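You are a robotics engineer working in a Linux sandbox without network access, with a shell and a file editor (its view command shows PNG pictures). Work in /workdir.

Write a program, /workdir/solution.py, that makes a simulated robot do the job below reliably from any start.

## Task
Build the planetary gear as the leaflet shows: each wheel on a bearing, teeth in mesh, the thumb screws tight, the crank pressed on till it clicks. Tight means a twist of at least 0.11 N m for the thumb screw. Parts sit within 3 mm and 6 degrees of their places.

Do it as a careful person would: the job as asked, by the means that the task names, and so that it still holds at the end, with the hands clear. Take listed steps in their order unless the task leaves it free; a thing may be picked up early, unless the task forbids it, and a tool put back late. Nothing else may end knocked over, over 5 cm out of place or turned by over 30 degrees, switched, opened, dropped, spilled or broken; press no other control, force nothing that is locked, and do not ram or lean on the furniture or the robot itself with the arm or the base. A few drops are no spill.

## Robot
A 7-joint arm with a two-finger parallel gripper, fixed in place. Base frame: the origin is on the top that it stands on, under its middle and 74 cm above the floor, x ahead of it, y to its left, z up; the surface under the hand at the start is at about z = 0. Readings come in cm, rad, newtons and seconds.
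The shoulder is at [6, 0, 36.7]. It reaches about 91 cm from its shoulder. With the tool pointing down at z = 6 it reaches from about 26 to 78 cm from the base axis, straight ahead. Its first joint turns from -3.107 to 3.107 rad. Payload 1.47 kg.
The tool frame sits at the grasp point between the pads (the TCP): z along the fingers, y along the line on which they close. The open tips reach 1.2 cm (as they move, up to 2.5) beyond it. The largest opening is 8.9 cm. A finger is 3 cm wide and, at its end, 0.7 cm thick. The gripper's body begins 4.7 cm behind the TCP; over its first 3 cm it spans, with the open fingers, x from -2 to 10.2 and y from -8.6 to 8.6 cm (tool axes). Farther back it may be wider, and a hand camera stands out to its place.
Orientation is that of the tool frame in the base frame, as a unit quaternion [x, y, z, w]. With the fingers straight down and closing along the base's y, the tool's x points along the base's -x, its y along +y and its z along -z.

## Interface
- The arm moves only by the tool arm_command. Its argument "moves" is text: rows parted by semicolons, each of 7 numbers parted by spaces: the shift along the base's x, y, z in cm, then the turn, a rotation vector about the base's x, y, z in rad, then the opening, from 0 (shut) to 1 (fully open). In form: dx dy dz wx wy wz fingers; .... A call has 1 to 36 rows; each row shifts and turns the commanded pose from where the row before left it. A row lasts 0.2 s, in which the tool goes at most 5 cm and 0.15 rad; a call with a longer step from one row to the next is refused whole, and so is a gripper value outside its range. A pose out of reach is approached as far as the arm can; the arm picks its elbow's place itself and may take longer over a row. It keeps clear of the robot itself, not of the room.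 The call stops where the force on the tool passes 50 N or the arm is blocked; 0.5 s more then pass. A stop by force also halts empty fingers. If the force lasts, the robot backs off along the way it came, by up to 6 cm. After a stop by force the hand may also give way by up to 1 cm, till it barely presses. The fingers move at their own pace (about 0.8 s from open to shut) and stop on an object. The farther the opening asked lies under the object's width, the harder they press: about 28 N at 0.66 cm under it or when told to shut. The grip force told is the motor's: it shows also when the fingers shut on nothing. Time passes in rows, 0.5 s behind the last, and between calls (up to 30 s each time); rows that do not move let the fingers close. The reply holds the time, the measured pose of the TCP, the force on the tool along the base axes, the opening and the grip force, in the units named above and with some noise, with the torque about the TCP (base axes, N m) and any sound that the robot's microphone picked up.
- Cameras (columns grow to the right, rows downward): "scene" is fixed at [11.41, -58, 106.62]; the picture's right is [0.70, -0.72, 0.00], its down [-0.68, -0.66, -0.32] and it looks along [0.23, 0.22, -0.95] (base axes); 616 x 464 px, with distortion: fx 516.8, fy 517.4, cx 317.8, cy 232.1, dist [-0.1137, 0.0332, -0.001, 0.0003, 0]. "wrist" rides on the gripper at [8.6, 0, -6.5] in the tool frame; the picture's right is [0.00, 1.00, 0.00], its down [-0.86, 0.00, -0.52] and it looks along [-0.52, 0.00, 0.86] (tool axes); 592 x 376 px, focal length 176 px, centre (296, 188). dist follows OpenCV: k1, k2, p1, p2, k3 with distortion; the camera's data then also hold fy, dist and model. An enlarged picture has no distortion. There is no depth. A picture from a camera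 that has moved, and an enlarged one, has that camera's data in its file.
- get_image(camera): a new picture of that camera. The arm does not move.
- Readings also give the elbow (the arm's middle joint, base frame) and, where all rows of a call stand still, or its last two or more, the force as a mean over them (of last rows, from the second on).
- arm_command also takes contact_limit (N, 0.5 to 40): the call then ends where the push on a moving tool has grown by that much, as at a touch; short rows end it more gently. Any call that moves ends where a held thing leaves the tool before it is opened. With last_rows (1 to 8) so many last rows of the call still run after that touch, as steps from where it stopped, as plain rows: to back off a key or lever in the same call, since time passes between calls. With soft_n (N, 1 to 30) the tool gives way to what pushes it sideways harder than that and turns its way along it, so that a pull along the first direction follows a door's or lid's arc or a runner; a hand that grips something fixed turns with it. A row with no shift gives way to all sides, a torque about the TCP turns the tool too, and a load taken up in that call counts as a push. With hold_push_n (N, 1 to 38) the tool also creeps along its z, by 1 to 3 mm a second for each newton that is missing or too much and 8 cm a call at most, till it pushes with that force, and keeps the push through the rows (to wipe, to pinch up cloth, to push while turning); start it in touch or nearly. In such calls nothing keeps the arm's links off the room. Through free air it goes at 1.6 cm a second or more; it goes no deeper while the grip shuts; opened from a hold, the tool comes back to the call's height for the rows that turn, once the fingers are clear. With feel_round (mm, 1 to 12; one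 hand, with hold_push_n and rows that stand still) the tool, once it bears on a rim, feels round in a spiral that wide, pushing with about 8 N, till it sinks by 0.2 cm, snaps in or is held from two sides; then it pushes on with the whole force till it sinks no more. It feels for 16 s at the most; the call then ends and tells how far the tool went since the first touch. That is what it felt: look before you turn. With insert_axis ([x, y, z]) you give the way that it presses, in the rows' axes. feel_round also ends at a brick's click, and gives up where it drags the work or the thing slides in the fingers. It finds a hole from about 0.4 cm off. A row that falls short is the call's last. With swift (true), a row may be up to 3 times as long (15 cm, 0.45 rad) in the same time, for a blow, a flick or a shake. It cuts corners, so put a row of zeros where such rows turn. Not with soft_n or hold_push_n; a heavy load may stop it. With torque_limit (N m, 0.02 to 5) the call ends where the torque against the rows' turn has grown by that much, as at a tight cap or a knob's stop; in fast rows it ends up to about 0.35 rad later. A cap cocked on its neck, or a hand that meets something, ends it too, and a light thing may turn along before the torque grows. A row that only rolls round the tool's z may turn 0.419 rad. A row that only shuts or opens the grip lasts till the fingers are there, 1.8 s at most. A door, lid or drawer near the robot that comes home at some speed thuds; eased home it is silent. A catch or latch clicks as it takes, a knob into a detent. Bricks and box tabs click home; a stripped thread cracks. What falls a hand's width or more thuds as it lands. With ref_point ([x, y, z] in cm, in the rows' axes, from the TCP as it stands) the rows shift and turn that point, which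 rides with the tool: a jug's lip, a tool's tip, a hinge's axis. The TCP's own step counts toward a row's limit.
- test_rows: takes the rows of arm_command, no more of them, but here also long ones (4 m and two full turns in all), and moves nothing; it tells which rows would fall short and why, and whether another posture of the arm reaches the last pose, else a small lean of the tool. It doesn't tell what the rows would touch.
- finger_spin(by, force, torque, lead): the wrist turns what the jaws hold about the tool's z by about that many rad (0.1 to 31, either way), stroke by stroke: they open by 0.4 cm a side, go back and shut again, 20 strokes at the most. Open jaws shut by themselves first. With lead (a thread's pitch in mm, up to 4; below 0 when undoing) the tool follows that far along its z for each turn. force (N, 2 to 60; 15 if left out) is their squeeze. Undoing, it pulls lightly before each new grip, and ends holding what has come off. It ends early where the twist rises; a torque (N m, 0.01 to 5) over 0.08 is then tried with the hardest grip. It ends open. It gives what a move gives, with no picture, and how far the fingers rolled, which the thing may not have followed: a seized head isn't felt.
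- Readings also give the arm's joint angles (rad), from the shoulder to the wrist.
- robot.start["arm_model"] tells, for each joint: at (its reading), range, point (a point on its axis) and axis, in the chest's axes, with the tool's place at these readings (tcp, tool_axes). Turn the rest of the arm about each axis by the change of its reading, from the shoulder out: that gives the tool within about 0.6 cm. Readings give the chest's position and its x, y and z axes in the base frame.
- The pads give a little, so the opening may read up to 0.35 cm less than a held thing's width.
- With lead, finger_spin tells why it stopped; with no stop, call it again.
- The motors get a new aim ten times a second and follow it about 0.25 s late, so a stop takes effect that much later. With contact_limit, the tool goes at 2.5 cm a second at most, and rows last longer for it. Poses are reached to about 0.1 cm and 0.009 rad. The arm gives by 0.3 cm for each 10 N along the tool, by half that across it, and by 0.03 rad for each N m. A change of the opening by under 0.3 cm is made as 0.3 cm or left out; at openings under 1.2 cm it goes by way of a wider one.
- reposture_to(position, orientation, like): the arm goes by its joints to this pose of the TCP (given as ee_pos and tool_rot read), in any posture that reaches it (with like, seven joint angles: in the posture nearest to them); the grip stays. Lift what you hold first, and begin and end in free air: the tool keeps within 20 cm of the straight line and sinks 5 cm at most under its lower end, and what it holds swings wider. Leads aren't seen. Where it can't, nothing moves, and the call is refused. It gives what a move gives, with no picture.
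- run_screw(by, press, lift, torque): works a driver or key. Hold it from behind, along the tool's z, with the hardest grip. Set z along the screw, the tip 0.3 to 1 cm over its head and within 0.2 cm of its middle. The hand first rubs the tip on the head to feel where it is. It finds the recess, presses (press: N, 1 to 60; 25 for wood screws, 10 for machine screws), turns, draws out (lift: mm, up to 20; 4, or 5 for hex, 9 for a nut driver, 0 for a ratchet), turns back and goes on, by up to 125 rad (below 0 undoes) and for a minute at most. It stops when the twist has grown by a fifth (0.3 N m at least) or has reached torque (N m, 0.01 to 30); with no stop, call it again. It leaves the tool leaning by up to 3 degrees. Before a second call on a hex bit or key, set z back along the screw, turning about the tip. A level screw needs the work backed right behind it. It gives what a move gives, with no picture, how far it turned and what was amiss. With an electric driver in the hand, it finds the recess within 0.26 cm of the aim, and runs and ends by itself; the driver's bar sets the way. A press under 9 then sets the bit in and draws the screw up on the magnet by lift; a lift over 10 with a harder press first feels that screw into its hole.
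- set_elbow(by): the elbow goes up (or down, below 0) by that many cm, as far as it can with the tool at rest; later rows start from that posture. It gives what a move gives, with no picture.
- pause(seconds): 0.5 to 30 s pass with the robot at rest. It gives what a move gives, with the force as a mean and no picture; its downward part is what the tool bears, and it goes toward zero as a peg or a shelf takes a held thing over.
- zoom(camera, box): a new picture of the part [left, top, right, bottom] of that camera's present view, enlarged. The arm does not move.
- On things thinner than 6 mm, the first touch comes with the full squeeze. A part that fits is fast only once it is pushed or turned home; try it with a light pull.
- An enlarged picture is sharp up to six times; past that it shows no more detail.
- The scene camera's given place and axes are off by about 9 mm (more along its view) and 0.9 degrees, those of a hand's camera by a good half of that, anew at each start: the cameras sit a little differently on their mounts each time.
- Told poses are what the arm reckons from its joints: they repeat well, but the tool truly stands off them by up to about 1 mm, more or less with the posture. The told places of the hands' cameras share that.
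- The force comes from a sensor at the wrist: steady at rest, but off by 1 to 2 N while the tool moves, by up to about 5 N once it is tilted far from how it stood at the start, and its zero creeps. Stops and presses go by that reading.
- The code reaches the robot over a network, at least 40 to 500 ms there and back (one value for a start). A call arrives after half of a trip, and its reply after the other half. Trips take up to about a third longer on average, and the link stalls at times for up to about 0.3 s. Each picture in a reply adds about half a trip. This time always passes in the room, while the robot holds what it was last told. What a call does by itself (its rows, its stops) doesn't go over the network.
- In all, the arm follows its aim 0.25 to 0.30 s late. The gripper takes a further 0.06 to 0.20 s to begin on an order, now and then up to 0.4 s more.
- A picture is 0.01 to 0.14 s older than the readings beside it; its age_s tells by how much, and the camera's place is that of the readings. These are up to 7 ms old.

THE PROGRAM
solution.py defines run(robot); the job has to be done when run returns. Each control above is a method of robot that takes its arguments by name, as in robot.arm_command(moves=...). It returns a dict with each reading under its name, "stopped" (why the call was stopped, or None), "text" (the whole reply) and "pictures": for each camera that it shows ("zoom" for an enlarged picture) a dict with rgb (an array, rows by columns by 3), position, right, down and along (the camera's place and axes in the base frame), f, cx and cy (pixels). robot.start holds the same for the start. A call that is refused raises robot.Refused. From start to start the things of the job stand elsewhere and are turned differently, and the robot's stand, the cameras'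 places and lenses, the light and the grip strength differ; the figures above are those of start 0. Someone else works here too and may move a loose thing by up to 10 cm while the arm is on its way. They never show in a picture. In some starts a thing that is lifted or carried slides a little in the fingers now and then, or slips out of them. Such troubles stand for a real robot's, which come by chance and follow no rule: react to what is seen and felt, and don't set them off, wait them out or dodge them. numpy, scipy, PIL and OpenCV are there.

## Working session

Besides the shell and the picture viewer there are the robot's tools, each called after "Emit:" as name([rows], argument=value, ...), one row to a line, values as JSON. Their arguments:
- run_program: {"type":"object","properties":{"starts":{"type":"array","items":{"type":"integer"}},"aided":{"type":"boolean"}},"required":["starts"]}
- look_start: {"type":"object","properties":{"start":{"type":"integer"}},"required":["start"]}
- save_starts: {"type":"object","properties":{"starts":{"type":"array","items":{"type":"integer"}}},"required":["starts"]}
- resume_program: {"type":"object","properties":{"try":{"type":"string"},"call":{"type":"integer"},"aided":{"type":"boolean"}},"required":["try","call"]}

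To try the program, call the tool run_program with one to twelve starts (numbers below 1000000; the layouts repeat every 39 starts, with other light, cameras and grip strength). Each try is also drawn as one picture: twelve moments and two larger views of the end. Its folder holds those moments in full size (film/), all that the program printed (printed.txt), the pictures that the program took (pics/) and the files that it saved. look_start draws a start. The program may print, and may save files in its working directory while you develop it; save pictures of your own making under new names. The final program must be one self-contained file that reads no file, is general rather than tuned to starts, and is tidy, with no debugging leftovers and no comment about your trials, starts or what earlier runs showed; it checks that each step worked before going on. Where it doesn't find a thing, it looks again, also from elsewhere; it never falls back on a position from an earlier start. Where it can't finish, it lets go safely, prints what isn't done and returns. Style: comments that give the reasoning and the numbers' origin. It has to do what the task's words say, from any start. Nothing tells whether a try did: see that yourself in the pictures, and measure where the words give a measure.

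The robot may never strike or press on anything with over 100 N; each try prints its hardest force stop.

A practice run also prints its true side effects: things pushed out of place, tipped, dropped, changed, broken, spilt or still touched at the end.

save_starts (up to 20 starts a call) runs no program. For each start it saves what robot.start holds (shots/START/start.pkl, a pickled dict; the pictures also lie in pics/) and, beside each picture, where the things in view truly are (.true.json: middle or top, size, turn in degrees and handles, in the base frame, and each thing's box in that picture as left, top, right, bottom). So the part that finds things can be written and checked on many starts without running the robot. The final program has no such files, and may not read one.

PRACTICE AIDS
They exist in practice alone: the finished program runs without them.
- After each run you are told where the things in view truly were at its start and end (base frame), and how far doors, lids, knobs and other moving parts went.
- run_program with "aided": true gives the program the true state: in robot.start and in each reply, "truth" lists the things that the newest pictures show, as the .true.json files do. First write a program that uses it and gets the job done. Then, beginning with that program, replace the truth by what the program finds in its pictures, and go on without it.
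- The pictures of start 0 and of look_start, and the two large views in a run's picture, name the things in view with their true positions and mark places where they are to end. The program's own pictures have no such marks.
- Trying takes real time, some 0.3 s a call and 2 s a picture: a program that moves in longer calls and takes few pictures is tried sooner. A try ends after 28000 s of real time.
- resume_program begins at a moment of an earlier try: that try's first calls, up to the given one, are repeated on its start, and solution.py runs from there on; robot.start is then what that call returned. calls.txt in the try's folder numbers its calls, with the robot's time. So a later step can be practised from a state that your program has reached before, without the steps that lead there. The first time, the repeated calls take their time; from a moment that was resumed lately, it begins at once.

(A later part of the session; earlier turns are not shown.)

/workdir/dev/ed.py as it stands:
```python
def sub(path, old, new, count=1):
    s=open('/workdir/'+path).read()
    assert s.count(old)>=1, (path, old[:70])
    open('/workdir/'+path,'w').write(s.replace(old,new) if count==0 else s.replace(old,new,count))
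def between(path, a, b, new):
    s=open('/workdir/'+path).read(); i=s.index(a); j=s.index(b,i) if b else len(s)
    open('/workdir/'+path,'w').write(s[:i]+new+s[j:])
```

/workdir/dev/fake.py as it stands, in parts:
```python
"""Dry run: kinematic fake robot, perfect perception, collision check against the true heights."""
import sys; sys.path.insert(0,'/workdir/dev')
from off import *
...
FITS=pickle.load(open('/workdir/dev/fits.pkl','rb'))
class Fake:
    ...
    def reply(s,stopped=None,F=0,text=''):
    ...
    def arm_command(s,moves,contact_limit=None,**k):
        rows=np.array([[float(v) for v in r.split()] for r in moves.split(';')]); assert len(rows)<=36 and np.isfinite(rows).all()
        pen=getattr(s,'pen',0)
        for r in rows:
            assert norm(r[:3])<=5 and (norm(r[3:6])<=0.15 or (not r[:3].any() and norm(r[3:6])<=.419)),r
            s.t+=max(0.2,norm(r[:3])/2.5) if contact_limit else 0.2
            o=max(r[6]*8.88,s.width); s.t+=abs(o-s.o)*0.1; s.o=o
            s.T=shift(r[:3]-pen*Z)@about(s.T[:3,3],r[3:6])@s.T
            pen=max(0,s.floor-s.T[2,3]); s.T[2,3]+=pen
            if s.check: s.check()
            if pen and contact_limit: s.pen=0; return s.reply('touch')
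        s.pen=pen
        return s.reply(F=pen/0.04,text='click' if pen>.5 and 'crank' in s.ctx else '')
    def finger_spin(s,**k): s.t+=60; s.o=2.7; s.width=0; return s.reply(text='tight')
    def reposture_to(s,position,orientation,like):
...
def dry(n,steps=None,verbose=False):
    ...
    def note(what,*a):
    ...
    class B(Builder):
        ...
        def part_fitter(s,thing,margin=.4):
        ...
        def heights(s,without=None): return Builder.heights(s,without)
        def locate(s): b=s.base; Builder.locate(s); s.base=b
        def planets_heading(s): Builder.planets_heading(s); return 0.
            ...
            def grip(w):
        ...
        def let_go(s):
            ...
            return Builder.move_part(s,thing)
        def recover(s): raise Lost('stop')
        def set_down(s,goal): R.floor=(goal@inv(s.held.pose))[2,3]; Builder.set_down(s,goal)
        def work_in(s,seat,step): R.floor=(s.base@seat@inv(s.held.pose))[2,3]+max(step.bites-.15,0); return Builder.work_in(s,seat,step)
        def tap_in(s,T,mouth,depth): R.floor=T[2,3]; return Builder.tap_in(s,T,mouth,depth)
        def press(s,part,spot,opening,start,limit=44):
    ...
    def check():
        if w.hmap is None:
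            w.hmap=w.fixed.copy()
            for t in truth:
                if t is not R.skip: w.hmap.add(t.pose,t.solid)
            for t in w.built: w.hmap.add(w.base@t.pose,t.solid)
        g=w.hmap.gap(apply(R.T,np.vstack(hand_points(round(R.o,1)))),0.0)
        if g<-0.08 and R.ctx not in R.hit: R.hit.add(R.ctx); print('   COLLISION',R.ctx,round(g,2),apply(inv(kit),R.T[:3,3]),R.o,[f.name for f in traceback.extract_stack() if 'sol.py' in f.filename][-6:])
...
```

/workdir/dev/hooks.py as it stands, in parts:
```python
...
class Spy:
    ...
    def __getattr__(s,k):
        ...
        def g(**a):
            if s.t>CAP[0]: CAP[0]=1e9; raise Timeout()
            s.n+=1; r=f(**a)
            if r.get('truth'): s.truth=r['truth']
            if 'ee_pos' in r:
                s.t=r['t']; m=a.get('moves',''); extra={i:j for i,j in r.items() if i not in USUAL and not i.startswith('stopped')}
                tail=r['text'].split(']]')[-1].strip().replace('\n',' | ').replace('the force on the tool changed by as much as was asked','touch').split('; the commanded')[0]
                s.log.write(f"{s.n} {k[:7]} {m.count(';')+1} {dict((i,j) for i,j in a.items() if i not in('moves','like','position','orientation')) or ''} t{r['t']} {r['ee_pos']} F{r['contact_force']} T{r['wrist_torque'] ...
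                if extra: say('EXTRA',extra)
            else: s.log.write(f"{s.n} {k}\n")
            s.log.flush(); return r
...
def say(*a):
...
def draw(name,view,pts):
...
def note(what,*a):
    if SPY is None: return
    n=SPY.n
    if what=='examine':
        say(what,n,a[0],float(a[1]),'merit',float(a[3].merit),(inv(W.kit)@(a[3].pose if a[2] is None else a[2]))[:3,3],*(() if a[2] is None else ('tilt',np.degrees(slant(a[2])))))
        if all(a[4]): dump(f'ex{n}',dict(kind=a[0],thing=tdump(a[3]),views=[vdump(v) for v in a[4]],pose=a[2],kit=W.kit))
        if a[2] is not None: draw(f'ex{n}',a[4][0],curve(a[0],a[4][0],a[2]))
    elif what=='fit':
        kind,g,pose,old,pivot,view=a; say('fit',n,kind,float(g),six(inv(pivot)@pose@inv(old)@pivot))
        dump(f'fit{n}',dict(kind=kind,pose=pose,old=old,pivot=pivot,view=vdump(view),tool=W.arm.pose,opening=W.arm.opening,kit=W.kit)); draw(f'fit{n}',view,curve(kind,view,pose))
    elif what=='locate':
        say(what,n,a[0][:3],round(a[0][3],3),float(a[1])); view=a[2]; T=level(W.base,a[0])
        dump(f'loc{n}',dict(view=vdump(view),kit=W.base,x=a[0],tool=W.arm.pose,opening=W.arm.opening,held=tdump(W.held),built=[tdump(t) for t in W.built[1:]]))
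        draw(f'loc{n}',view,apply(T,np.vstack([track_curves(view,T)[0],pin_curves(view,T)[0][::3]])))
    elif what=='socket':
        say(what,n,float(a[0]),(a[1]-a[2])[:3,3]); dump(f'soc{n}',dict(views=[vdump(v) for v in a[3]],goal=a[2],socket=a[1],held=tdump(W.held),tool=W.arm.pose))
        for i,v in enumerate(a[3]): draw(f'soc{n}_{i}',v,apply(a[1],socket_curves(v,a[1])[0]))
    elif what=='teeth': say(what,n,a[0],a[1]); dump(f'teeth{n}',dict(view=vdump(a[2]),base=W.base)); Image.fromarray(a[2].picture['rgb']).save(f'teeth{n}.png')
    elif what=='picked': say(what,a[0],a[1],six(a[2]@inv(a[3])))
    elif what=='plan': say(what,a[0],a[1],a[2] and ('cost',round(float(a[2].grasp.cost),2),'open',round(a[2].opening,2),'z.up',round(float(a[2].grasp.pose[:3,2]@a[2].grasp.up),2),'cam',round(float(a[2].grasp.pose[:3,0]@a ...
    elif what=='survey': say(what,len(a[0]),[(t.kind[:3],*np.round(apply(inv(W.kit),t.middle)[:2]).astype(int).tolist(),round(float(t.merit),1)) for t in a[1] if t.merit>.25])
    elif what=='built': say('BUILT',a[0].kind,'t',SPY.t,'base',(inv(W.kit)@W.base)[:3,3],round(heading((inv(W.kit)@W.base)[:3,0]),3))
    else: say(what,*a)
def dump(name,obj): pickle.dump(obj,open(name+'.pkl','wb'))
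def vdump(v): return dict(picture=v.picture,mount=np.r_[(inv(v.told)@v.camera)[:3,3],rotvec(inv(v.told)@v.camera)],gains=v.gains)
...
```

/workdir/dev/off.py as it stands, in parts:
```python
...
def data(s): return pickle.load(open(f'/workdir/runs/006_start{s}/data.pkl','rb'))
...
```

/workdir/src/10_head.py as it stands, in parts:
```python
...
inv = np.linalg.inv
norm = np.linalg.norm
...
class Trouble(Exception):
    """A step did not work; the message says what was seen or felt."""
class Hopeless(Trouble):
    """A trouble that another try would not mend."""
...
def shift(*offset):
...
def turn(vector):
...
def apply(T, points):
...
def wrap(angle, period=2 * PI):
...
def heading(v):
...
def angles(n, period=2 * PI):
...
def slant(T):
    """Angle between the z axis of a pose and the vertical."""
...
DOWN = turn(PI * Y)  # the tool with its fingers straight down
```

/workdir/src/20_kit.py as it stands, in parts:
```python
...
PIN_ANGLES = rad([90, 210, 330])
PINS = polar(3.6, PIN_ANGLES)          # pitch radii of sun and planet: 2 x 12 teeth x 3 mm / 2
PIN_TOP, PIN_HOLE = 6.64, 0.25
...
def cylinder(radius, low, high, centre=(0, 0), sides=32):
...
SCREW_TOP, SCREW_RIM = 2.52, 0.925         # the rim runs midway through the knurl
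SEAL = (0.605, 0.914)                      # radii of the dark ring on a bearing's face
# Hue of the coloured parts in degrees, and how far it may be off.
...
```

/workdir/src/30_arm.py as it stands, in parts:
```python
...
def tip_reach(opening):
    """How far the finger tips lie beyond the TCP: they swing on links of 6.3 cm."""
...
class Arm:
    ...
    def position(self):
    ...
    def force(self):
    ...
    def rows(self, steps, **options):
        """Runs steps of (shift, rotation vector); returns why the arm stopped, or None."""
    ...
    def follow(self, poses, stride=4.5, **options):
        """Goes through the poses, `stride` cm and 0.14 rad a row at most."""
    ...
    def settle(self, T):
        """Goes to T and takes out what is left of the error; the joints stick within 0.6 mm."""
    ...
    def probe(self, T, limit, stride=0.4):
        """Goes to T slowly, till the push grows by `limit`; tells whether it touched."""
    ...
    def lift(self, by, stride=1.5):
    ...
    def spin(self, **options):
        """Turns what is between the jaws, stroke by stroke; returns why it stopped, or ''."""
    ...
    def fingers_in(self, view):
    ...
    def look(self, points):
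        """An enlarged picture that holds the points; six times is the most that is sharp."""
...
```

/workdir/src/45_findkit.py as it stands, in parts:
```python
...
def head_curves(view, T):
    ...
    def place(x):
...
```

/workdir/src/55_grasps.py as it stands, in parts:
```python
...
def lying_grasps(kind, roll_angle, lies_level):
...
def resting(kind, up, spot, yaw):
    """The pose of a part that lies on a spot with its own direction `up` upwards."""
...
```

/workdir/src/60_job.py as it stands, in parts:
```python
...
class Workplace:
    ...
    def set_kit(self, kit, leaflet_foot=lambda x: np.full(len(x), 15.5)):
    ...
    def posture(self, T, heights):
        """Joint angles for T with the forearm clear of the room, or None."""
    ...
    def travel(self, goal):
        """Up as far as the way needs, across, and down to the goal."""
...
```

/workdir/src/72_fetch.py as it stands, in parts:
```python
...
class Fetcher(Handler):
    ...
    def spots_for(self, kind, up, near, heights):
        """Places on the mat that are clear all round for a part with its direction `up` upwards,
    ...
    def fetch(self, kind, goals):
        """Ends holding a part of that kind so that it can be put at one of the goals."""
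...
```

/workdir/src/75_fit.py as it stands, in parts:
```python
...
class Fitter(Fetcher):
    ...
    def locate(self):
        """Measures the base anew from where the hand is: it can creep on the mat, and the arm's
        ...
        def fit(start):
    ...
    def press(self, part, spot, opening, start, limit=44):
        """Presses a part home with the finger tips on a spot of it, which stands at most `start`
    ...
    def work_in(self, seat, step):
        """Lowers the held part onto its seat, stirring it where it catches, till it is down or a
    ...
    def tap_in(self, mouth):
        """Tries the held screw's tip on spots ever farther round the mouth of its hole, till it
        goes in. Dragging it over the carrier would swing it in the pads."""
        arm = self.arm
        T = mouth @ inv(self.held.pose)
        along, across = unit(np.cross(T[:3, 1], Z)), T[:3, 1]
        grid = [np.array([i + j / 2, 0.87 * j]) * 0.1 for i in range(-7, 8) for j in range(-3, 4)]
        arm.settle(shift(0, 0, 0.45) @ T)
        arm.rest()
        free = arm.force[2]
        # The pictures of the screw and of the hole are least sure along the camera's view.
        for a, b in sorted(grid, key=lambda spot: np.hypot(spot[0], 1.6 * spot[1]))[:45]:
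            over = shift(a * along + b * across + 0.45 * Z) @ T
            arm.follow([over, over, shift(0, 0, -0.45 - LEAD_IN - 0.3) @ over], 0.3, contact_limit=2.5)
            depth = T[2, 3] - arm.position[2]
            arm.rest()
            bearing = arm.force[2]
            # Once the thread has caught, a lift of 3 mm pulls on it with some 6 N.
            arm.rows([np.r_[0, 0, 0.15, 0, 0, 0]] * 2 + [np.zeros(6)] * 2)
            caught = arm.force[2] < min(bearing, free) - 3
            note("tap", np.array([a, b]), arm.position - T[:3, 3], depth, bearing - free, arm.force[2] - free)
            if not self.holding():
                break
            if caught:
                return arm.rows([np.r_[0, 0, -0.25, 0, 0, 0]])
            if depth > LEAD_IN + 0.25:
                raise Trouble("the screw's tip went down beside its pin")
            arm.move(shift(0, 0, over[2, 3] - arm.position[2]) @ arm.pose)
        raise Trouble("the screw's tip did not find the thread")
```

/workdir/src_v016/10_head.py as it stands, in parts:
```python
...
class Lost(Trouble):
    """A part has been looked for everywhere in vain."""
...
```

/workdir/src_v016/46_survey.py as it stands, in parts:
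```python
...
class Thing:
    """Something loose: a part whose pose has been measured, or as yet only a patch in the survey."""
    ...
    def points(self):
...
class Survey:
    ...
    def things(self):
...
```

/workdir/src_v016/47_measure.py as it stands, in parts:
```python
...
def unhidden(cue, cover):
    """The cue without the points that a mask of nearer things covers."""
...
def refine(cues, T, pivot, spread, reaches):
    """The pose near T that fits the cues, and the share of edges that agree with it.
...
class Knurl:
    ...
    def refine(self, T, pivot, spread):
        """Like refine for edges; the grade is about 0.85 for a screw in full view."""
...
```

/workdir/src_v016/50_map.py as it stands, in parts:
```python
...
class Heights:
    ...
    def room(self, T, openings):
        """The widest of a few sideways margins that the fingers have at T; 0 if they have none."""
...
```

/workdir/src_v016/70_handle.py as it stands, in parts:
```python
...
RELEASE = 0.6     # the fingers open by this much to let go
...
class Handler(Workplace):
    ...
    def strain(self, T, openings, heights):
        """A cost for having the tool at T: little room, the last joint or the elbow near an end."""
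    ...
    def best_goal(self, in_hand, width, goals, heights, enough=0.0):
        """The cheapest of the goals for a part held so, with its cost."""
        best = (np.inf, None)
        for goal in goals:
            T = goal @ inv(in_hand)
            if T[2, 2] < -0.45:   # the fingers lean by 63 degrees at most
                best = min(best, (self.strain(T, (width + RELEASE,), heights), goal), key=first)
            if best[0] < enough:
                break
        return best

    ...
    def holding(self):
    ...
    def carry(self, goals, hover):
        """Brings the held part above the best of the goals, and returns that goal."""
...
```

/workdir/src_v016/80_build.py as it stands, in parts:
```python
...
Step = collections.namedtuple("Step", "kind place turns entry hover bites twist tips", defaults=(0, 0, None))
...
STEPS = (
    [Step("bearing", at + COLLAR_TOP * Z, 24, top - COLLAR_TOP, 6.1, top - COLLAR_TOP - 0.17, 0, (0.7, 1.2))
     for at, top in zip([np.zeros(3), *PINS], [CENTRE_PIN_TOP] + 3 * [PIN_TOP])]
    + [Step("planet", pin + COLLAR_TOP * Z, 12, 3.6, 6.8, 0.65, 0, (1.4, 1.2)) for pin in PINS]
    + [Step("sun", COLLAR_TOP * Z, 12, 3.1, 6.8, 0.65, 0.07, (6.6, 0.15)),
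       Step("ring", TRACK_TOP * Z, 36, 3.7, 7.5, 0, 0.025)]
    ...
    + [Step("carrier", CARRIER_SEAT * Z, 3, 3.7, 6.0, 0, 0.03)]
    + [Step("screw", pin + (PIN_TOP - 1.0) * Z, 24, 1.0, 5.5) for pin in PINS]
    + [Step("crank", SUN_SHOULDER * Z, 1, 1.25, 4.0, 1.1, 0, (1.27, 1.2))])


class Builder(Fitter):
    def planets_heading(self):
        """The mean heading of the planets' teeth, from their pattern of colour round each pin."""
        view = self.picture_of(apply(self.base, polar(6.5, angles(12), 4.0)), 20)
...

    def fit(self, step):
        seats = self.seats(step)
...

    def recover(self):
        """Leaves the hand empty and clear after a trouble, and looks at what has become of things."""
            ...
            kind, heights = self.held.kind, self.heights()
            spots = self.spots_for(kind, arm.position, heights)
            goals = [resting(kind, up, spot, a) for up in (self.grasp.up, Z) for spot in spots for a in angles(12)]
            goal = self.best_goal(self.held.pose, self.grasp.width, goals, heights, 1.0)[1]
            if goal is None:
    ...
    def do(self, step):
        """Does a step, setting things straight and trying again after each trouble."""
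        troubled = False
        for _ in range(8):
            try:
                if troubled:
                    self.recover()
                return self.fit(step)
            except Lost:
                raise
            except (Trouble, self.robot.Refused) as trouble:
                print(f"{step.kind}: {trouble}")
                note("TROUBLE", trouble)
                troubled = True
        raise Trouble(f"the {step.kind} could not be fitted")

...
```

```bash
cd /workdir; cat > /tmp/e2.py <<'E'
import sys; sys.path.insert(0,'/workdir/dev')
from ed import *
between('src/75_fit.py','        # The pictures of the screw and of the hole',None,'''        # The pictures of the screw and of the hole are least sure along the camera's view.
        for a, b in sorted(grid, key=lambda spot: np.hypot(spot[0], 1.6 * spot[1]))[:45]:
            over = shift(a * along + b * across + 0.45 * Z) @ T
            arm.follow([shift(0, 0, over[2, 3] - arm.position[2]) @ arm.pose, over, over,
                        shift(0, 0, -0.45 - LEAD_IN - 0.4) @ over], 0.3, contact_limit=2.5)
            depth = T[2, 3] - arm.position[2]
            if not self.holding() or depth > LEAD_IN + 0.32:
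                break
            # Once the thread has caught, a lift of 3 mm pulls on it with some 6 N.
            arm.rows([np.r_[0.15 * Z, 0, 0, 0]] * 2 + [np.zeros(6)] * 3)
            note("tap", np.array([a, b]), arm.position - T[:3, 3], depth, arm.force - free)
            if arm.force[2] < free[2] - 2.5 or depth > LEAD_IN - 0.15:
                return arm.rows([np.r_[-0.3 * Z, 0, 0, 0]])
        raise Trouble("the screw's tip did not find the thread")

    def find_head(self, screw):
        """Measures the head of a screw on its pin by the rim of its top; returns its pose, or None."""
        arm, T = self.arm, self.base @ screw.pose
        view = arm.look(apply(T, cylinder(1.5, 1.3, 3.2)))
        cues = [unhidden((view, view.light, head_curves, 0.03), arm.fingers_in(view))]
        starts = [shift(0, 0, z) @ T for z in np.arange(-0.6, 0.61, 0.1)]
        pose, share = max((refine(cues, S, shift(S[:3, 3]), (0.1, 0.1, 0.1, 1e-4, 1e-4, 1e-4), (4, 3, 2, 1.5))
                           for S in starts), key=second)
        note("head", share, pose, T, view)
        return pose if share > 0.6 and norm((pose - T)[:2, 3]) < 0.4 else None


''')
sub('src/75_fit.py','free = arm.force[2]','free = arm.force')
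sub('src/20_kit.py','''SEAL = (0.605''','''LEAD_IN, THREAD = 0.58, 0.52               # a screw sinks so far into its pin, then turns down so far
PITCH = 0.8                                # in mm
SEAL = (0.605''')
sub('src/80_build.py','''    + [Step("screw", pin + (PIN_TOP - 1.0) * Z, 24, 1.0, 5.5) for pin in PINS]''','''    + [Step("screw", pin + (PIN_TOP - LEAD_IN) * Z, 24, LEAD_IN, 6.5) for pin in PINS]''')
between('src/80_build.py','    def fit(self','    def recover','''    def place(self, step):
        """Fetches the part and leaves it on its seat, or as far down as a tight fit lets it go."""
        seats = self.seats(step)
        self.fetch(step.kind, [self.base @ seat for seat in seats])
        seat = inv(self.base) @ self.carry([self.base @ seat for seat in seats], step.hover)
        self.locate()
        self.arm.clicks = 0
        if step.kind == "screw":
            self.tap_in(self.base @ shift(0, 0, step.entry) @ seat)
        else:
            self.left = self.work_in(seat, step)
            note("worked", step.kind, self.left)
            if not self.holding() or not -0.3 < self.left < max(step.bites + 0.1, 0.3):
                raise Trouble(f"the {step.kind} stopped {self.left:.1f} cm above its place")
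        self.let_go()
        self.built.append(Thing(step.kind, seat))

    def reject(self, part, reason):
        """Counts a placed part as loose again, so that it will be looked for and taken anew."""
        self.built.remove(part)
        self.things.append(Thing(part.kind, self.base @ part.pose))
        raise Trouble(f"the {part.kind} {reason}")

    def press_home(self, part, step):
        for _ in range(3):
            self.left = self.press(part, step.tips[0] * Z, step.tips[1], max(self.left, 0) + 0.3)
            if self.arm.clicks if part.kind == "crank" else self.left < 0.15:
                break
        if abs(self.left) > 0.3:
            self.reject(part, f"was {self.left:.1f} cm off its height when pressed")
        if part.kind == "crank" and not self.arm.clicks:
            raise Hopeless("the crank was pressed down, but no click was heard")

    def confirm(self, part, step):
        """Looks whether a loose fit has stayed in its place. Brass does not show against the yellow
        planets, but a spacer that went down its pin's whole length cannot be elsewhere."""
        self.arm.lift(step.entry + 1.5)
        if part.kind != "spacer":
            thing = Thing(part.kind, self.base @ part.pose)
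            pose, grade = self.part_fitter(thing)(thing.pose, shift(thing.middle), (0.2, 0.2, 0.3, 0.05, 0.05, 0.01))
            off = norm((pose - thing.pose)[:3, 3]) + slant(pose) * np.ptp(thing.points[:, 0]) / 2
            note("confirm", part.kind, grade, off)
            if grade < 0.3 or off > 0.6:
                self.reject(part, "has not stayed in its place")

    def over_head(self, head):
        """The tool's pose for turning a head, with the finger tips 7 mm down its knurl of 10 and
        the last joint wound back for a stroke."""
        tips = apply(head, (0, 0, SCREW_TOP - 0.7))
        return shift(tips + tip_reach(1.9) * Z) @ turn((heading(self.arm.kin.shoulder - tips) + 1.3) * Z) @ DOWN

    def tighten(self, screw):
        """Takes a started screw from above and turns it till it is both down and tight."""
        arm, lowest = self.arm, PIN_TOP - LEAD_IN - THREAD
        arm.lift(max(0.5, self.base[2, 3] + 15 - arm.position[2]))
        arm.grip(2.7)
        self.travel(shift(0, 0, 4.0) @ self.over_head(self.base @ screw.pose))
        self.locate()
        head = self.find_head(screw)
        if head is None:
            self.reject(screw, "does not stand on its pin")
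        arm.settle(shift(0, 0, 1.1) @ self.over_head(head))
        if arm.probe(self.over_head(head), 4):
            raise Trouble("the fingers met something beside the screw")
        for _ in range(8):
            stopped = arm.spin(by=31, torque=TIGHT, lead=PITCH)
            head = self.find_head(screw)
            note("spun", stopped, arm.reply.get("fingers rolled"), arm.reply.get("strokes"))
            if head is None or "hold nothing" in stopped:
                raise Trouble("the screw has got away from the fingers")
            screw.pose = shift(0, 0, (head - self.base @ screw.pose)[2, 3]) @ screw.pose
            if "torque asked" in stopped and screw.pose[2, 3] < lowest + 0.2:
                return arm.lift(4.0)
        raise Trouble("the screw does not come tight")

    def finish(self, part, step):
        if step.kind == "screw":
            self.tighten(part)
        elif step.tips:
            self.press_home(part, step)
        else:
            self.confirm(part, step)
        note("built", part)

''')
sub('src/80_build.py','''class Builder(Fitter):
''','''TIGHT = 0.16    # N m: 0.11 is asked for, and the wrist's sensor may err by 0.02


class Builder(Fitter):
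    left = 0.0    # how far the part last placed still stands above its seat

''')
sub('src/80_build.py','''(1.27, 1.2))])


TIGHT''','''(1.27, 1.2))])
TIGHT''')
sub('src/80_build.py','''            spots = self.spots_for(kind, arm.position, heights)
            goals = [resting(kind, up, spot, a) for up in (self.grasp.up, Z) for spot in spots for a in angles(12)]
''','''            ups = [self.grasp.up] + [Z] * (kind != "screw")
            goals = [resting(kind, up, spot, a) for up in ups
                     for spot in self.spots_for(kind, up, arm.position, heights) for a in angles(12)]
''')
sub('src/80_build.py','''        troubled = False
        for _ in range(8):
            try:
                if troubled:
                    self.recover()
                return self.fit(step)
            except Lost:
                raise
            except (Trouble, self.robot.Refused) as trouble:
                print(f"{step.kind}: {trouble}")
                note("TROUBLE", trouble)
                troubled = True
''','''        count = len(self.built)
        for attempt in range(8):
            try:
                if attempt:
                    self.recover()
                if len(self.built) == count:
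                    self.place(step)
                return self.finish(self.built[-1], step)
            except Hopeless:
                raise
            except (Trouble, self.robot.Refused) as trouble:
                print(f"{step.kind}: {trouble}")
                note("TROUBLE", trouble)
''')
# dev hooks
between('dev/hooks.py',"        draw(f'loc{n}'","    elif what=='teeth'",'''        draw(f'loc{n}',view,apply(T,np.vstack([c[2](view,T)[0] for c in a[3]])))
    elif what=='head':
        say(what,n,float(a[0]),(inv(W.base)@a[1])[:3,3]-(inv(W.base)@a[2])[:3,3]*[1,1,0]); dump(f'head{n}',dict(view=vdump(a[3]),pose=a[1],old=a[2],tool=W.arm.pose,opening=W.arm.opening)); draw(f'head{n}',a[3],apply(a[1],head_curves(a[3],a[1])[0]))
''')
sub('dev/hooks.py',"                if extra: say('EXTRA',extra)\n","")
sub('dev/fake.py',"return s.reply(F=pen/0.04,text='click' if pen>.5 and 'crank' in s.ctx else '')","return dict(s.reply(F=pen/0.04),heard='snap' if pen>.5 and 'crank' in s.ctx else '')")
sub('dev/fake.py',"s.t+=60; s.o=2.7; s.width=0; return s.reply(text='tight')","s.t+=160; s.o=2.7; s.width=0; s.spun=1; return s.reply(stopped='torque asked')")
sub('dev/fake.py',"raise Lost('stop')","raise Hopeless('stop')")
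sub('dev/fake.py',"        def tap_in(s,T,mouth,depth): R.floor=T[2,3]; return Builder.tap_in(s,T,mouth,depth)","""        def tap_in(s,mouth): R.spun=0; R.floor=(mouth@inv(s.held.pose))[2,3]-LEAD_IN; print('   tap lean',round(np.degrees(np.arccos(-R.T[2,2]))),'outward',round(np.degrees(wrap(heading(-R.T[:3,2])-heading((mouth-s.base)[:3,3])))),R.q); return Builder.tap_in(s,mouth)
        def find_head(s,screw): return s.base@shift(*screw.pose[:2,3],PIN_TOP-LEAD_IN-THREAD*R.spun)""")
sub('dev/fake.py',"def locate(s): b=s.base; Builder.locate(s); s.base=b","def locate(s): b=s.base; sol.search_level=lambda *a:np.zeros(4); Builder.locate(s); s.base=b")
sub('dev/fake.py',"            for t in w.built: w.hmap.add","            for t in w.built[:-1 if 'screw' in R.ctx and w.built[-1].kind=='screw' and len(w.built)>int(R.ctx[5:])+1 else None]: w.hmap.add")
E
python3 /tmp/e2.py; ./build.sh; (python3 dev/fake.py 0,2,3,4,6 screw > /tmp/f0.txt 2>&1 &) ; time python3 dev/fake.py 8,10,12,16,17 screw; sleep 5; cat /tmp/f0.txt
```

```text
   goal 3.105007035533378
   tap lean 60 outward -45 [ 0.334  0.779  0.     1.634 -0.393  1.717 -0.299]
   COLLISION screw13 -0.22 [1.605 5.206 8.393] 1.9 ['do', 'place', 'tap_in', 'follow', 'rows']
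   plan screw direct None
   plan screw lying (np.float64(0.56), 3.1, 0.0)
   goal 1.52627485146574
   tap lean 60 outward 15 [-0.724  0.146  0.     2.757  1.492  1.051  0.275]
   COLLISION screw14 -0.22 [-4.722 -3.406  8.393] 1.9 ['do', 'place', 'tap_in', 'follow', 'rows']
   goal 1.2135005822139662
   tap lean 45 outward 30 [-0.062  0.762  0.     1.525 -0.045  1.64  -0.048]
8 t 742 calls 124 pics 43 38 (sc,213,2) (sc,247,6) (sc,243,3)
   tap lean 45 outward -45 [ 0.179  0.658  0.     1.713 -0.42   1.466 -0.413]
   plan screw direct None
   plan screw lying (3.5, 3.7, 0.3)
   goal 1.523484920059152
   tap lean 60 outward 15 [-0.738  0.29   0.     2.529  1.428  1.063  0.372]
   COLLISION screw14 -0.22 [-4.722 -3.406  8.393] 1.9 ['do', 'place', 'tap_in', 'follow', 'rows']
   tap lean 38 outward 15 [-0.208  0.821  0.     1.359  0.029  1.623  0.041]
10 t 702 calls 110 pics 36 30 (sc,210,2) (sc,245,4) (sc,216,1)
   tap lean 45 outward -45 [ 1.75   0.835  0.     1.39  -0.416  1.601 -0.472]
   tap lean 45 outward 30 [1.052 0.336 0.    2.283 1.11  0.91  0.684]
   goal 3.1947193876271855
   tap lean 60 outward -45 [1.067 1.046 0.    1.169 0.686 1.753 0.624]
   COLLISION screw15 -0.22 [ 3.706 -3.992  8.392] 1.9 ['do', 'place', 'tap_in', 'follow', 'rows']
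12 t 670 calls 91 pics 28 29 (sc,217,1) (sc,214,1) (sc,210,2)
   tap lean 45 outward -45 [ 0.346  0.734  0.     1.573 -0.307  1.571 -0.321]
   tap lean 45 outward 45 [-0.379  0.206  0.     2.46   1.054  0.94   0.601]
   tap lean 45 outward 30 [0.016 0.922 0.    1.217 0.009 1.789 0.013]
   COLLISION screw15 -0.32 [ 3.118 -1.8   10.737] 2.700408 ['do', 'finish', 'tighten', 'probe', 'follow', 'rows']
16 t 673 calls 91 pics 30 34 (sc,211,2) (sc,219,2) (sc,208,2)
   tap lean 45 outward -45 [-0.601  0.702  0.     1.623 -0.412  1.512 -0.427]
   tap lean 45 outward 15 [-1.305  0.154  0.     2.542  1.373  0.77   0.639]
   tap lean 38 outward 15 [-0.979  0.883  0.     1.249  0.042  1.673  0.056]
17 t 660 calls 90 pics 30 31 (sc,206,1) (sc,214,1) (sc,207,1)
   tap lean 30 outward -30 [-0.442  0.502  0.     1.872 -0.354  1.204 -0.503]
   tap lean 38 outward 75 [-1.053  0.359  0.     2.152  0.638  1.101  0.608]
   plan screw direct None
   plan screw lying (np.float64(0.56), 3.1, 0.0)
   tap lean 45 outward 15 [-0.838  0.994  0.     1.096  0.151  1.822  0.186]
   COLLISION screw15 -0.32 [ 3.118 -1.8   10.737] 2.700408 ['do', 'finish', 'tighten', 'probe', 'follow', 'rows']
0 t 708 calls 111 pics 34 30 (sc,218,2) (sc,214,1) (sc,244,6)
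   plan screw direct None
   plan screw lying (2.8, 3.7, 0.3)
   tap lean 45 outward -45 [-0.602  0.696  0.     1.631 -0.412  1.51  -0.425]
   plan screw direct None
   plan screw lying (np.float64(1.08), 3.1, 0.5)
   tap lean 45 outward 45 [-1.365  0.343  0.     2.245  0.877  1.064  0.608]
   plan screw direct None
   plan screw lying (np.float64(1.28), 3.1, 0.5)
   tap lean 45 outward 15 [-0.984  1.036  0.     1.007  0.047  1.882  0.059]
2 t 783 calls 146 pics 42 31 (sc,241,4) (sc,249,2) (sc,261,3)
   plan screw direct None
   plan screw lying (np.float64(0.56), 3.1, 0.0)
   goal 3.132428729648726
   tap lean 60 outward -45 [ 0.23   0.884  0.     1.446 -0.484  1.76  -0.4  ]
   COLLISION screw13 -0.22 [1.604 5.206 8.393] 1.9 ['do', 'place', 'tap_in', 'follow', 'rows']
   tap lean 38 outward 45 [-0.556  0.253  0.     2.323  0.798  0.965  0.674]
   plan screw direct None
   plan screw lying (np.float64(0.56), 3.1, 0.0)
   plan screw direct None
   plan screw lying (np.float64(0.56), 3.1, 0.0)
   plan screw direct None
   plan screw lying (np.float64(0.56), 3.1, 0.0)
   plan screw direct None
   plan screw lying (np.float64(0.56), 3.1, 0.0)
   plan screw direct None
   plan screw lying (np.float64(0.56), 3.1, 0.0)
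   plan screw direct None
   plan screw lying (np.float64(0.56), 3.1, 0.0)
   plan screw direct None
   plan screw lying (np.float64(0.56), 3.1, 0.0)
   plan screw direct None
   plan screw lying (np.float64(0.56), 3.1, 0.0)
   plan screw direct None
   plan screw lying (np.float64(0.56), 3.1, 0.0)
   plan screw direct None
   plan screw lying (np.float64(0.56), 3.1, 0.0)
screw: the screw could not be stood up
   TROUBLE the screw could not be stood up
   FAILED screw15 stop
3 t 781 calls 248 pics 68 30 (sc,246,3) (sc,216,2)
   tap lean 45 outward -45 [-0.603  0.698  0.     1.63  -0.412  1.508 -0.425]
   tap lean 38 outward 0 [-1.137  0.06   0.     2.629  1.594  0.491  0.79 ]
   tap lean 38 outward 15 [-0.983  0.878  0.     1.258  0.041  1.668  0.056]
4 t 678 calls 93 pics 30 31 (sc,221,2) (sc,216,1) (sc,209,1)
real	0m56.822s
user	0m45.347s
sys	0m1.702s
```

```bash
cd /workdir; cat > /tmp/e3.py <<'E'
import sys; sys.path.insert(0,'/workdir/dev')
from ed import *
sub('src/70_handle.py','self.strain(T, (width + RELEASE,), heights)','self.strain(T, (width, width + RELEASE), heights)')
between('src/80_build.py','    def over_head','    def tighten','')
sub('src/80_build.py','''        arm.lift(max(0.5, self.base[2, 3] + 15 - arm.position[2]))
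        arm.grip(2.7)
        self.travel(shift(0, 0, 4.0) @ self.over_head(self.base @ screw.pose))
''','''        heights, head = self.heights(screw), self.base @ screw.pose
        bearing = heading(arm.kin.shoulder - head[:3, 3])

        def tool(roll):   # with the finger tips 7 mm down the head's 10
            return shift(apply(head, (0, 0, SCREW_TOP - 0.7 + tip_reach(1.9)))) @ turn((bearing + roll) * Z) @ DOWN

        # The fingers start clear of the sun's shaft, with the last joint wound back for a stroke.
        roll = min(np.arange(-0.4, 2.8, 0.1), key=lambda a: self.strain(tool(a), (2.7,), heights) + 0.2 * abs(a - 1.3))
        arm.lift(max(0.5, self.base[2, 3] + 15 - arm.position[2]))
        arm.grip(2.7)
        self.travel(shift(0, 0, 4.0) @ tool(roll))
''')
sub('src/80_build.py','''        arm.settle(shift(0, 0, 1.1) @ self.over_head(head))
        if arm.probe(self.over_head(head), 4):''','''        arm.settle(shift(0, 0, 1.1) @ tool(roll))
        if arm.probe(tool(roll), 4):''')
E
python3 /tmp/e3.py; ./build.sh; cat > /tmp/t.py <<'E'
import sys; sys.path.insert(0,'/workdir/dev')
from fake import *
import collections
n=3; D=data(n); kit=D['kit']; R=Fake(n); w=Builder(R); w.set_kit(kit)
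w.things=[Thing(k,T) for k,v in FITS.items() for s,T,_ in v if s==n and k=='crank']; print(inv(kit)@w.things[0].pose)
w.built+=[Thing(s.kind,shift(s.place)@turn(PIN_ANGLES[0]*Z*(s.kind=='carrier'))) for s in STEPS[:15]]
H=w.heights()
G=[g for g in lying_grasps('screw',0.,True) if g.pose[2,2]<-.45 and g.pose[:3,1]@Z<.1]
for g in G:
    out=[]
    for seat in w.seats(STEPS[15]):
        T=w.base@seat@g.pose; r=H.room(T,(1.9,2.5)); q=w.posture(T,H)
        out.append('.' if not r else 'x' if q is None else {1.:'A',.5:'B',.25:'C',.12:'D'}[r])
    print(round(g.cost,2),g.fitting,round(np.degrees(np.arccos(-g.pose[2,2]))),g.pose[[0,2],3],''.join(out))
E
python3 /tmp/t.py
```

```text
[[ -0.08   -0.028  -0.996  11.198]
 [ -0.996  -0.043   0.081 -13.572]
 [ -0.045   0.999  -0.025   2.147]
 [  0.      0.      0.      1.   ]]
1.08 False 60 [2.06  1.983] ........................
1.12 True 38 [1.865 3.022] CCD...............DDDCDC
1.12 True 45 [1.97 2.7 ] ....................DD..
1.26 True 30 [1.698 3.37 ] ABCCD...........DCBBBBBB
1.28 False 60 [2.06  2.333] ........................
1.32 True 38 [1.865 3.372] BBBBD...........DBBBBBBB
1.32 True 45 [1.97 3.05] CCDD..............CCCCCC
1.35 False 45 [1.97 2.7 ] ....................DD..
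1.39 True 60 [2.06  1.983] ........................
1.46 True 30 [1.698 3.72 ] AABBD.....D.....DBBAAAAA
1.47 False 38 [1.865 3.022] xCD...............DDDCDx
1.48 False 60 [2.06  1.633] ........................
1.52 True 38 [1.865 2.672] ........................
1.52 True 45 [1.97 2.35] ........................
1.55 False 45 [1.97 3.05] xCDD..............CCCCCx
1.59 True 60 [2.06  2.333] ........................
1.61 False 30 [1.698 3.37 ] xBCCD...........DCBBBBBx
1.66 True 30 [1.698 3.02 ] CCCD.............DCCCCCC
1.67 False 38 [1.865 3.372] xBBBD...........DBBBBBBx
1.75 False 45 [1.97 2.35] ........................
1.79 True 60 [2.06  1.633] ........................
1.81 False 30 [1.698 3.72 ] xABBD.....D.....DBBAAAAx
1.87 False 38 [1.865 2.672] ........................
1.92 False 60 [2.27  1.983] ........................
1.96 True 38 [2.075 3.022] CCCC.............CCCCCCC
1.96 True 45 [2.18 2.7 ] CCD...............DCDCDC
2.01 False 30 [1.698 3.02 ] xCCD.............DCCCCCx
2.1 True 30 [1.908 3.37 ] ABBCC...........CBBBAAAA
2.12 False 60 [2.27  2.333] ........................
2.16 True 38 [2.075 3.372] BBBBC...........CBBBBBBB
2.16 True 45 [2.18 3.05] CCCC.............CCCCCCB
2.19 False 45 [2.18 2.7 ] xCD...............DCDCDx
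2.23 True 60 [2.27  1.983] ........................
2.3 True 30 [1.908 3.72 ] AABBC.....D.....CBBAAAAA
2.31 False 38 [2.075 3.022] xCCC.............CCCCCCx
2.32 False 60 [2.27  1.633] ........................
2.36 True 38 [2.075 2.672] DDD................DDDDD
2.36 True 45 [2.18 2.35] ........................
2.39 False 45 [2.18 3.05] xCCC.............CCCCCCx
2.43 True 60 [2.27  2.333] ........................
2.45 False 30 [1.908 3.37 ] xBBCC...........CBBBAAAx
2.5 True 30 [1.908 3.02 ] BBBC.............CBBBBBB
2.51 False 38 [2.075 3.372] xBBBC...........CBBBBBBx
2.59 False 45 [2.18 2.35] ........................
2.63 True 60 [2.27  1.633] ........................
2.65 False 30 [1.908 3.72 ] xABBC.....D.....CBBAAAAx
2.71 False 38 [2.075 2.672] xDD................DDDDx
2.85 False 30 [1.908 3.02 ] xBBC.............CBBBBBx
```

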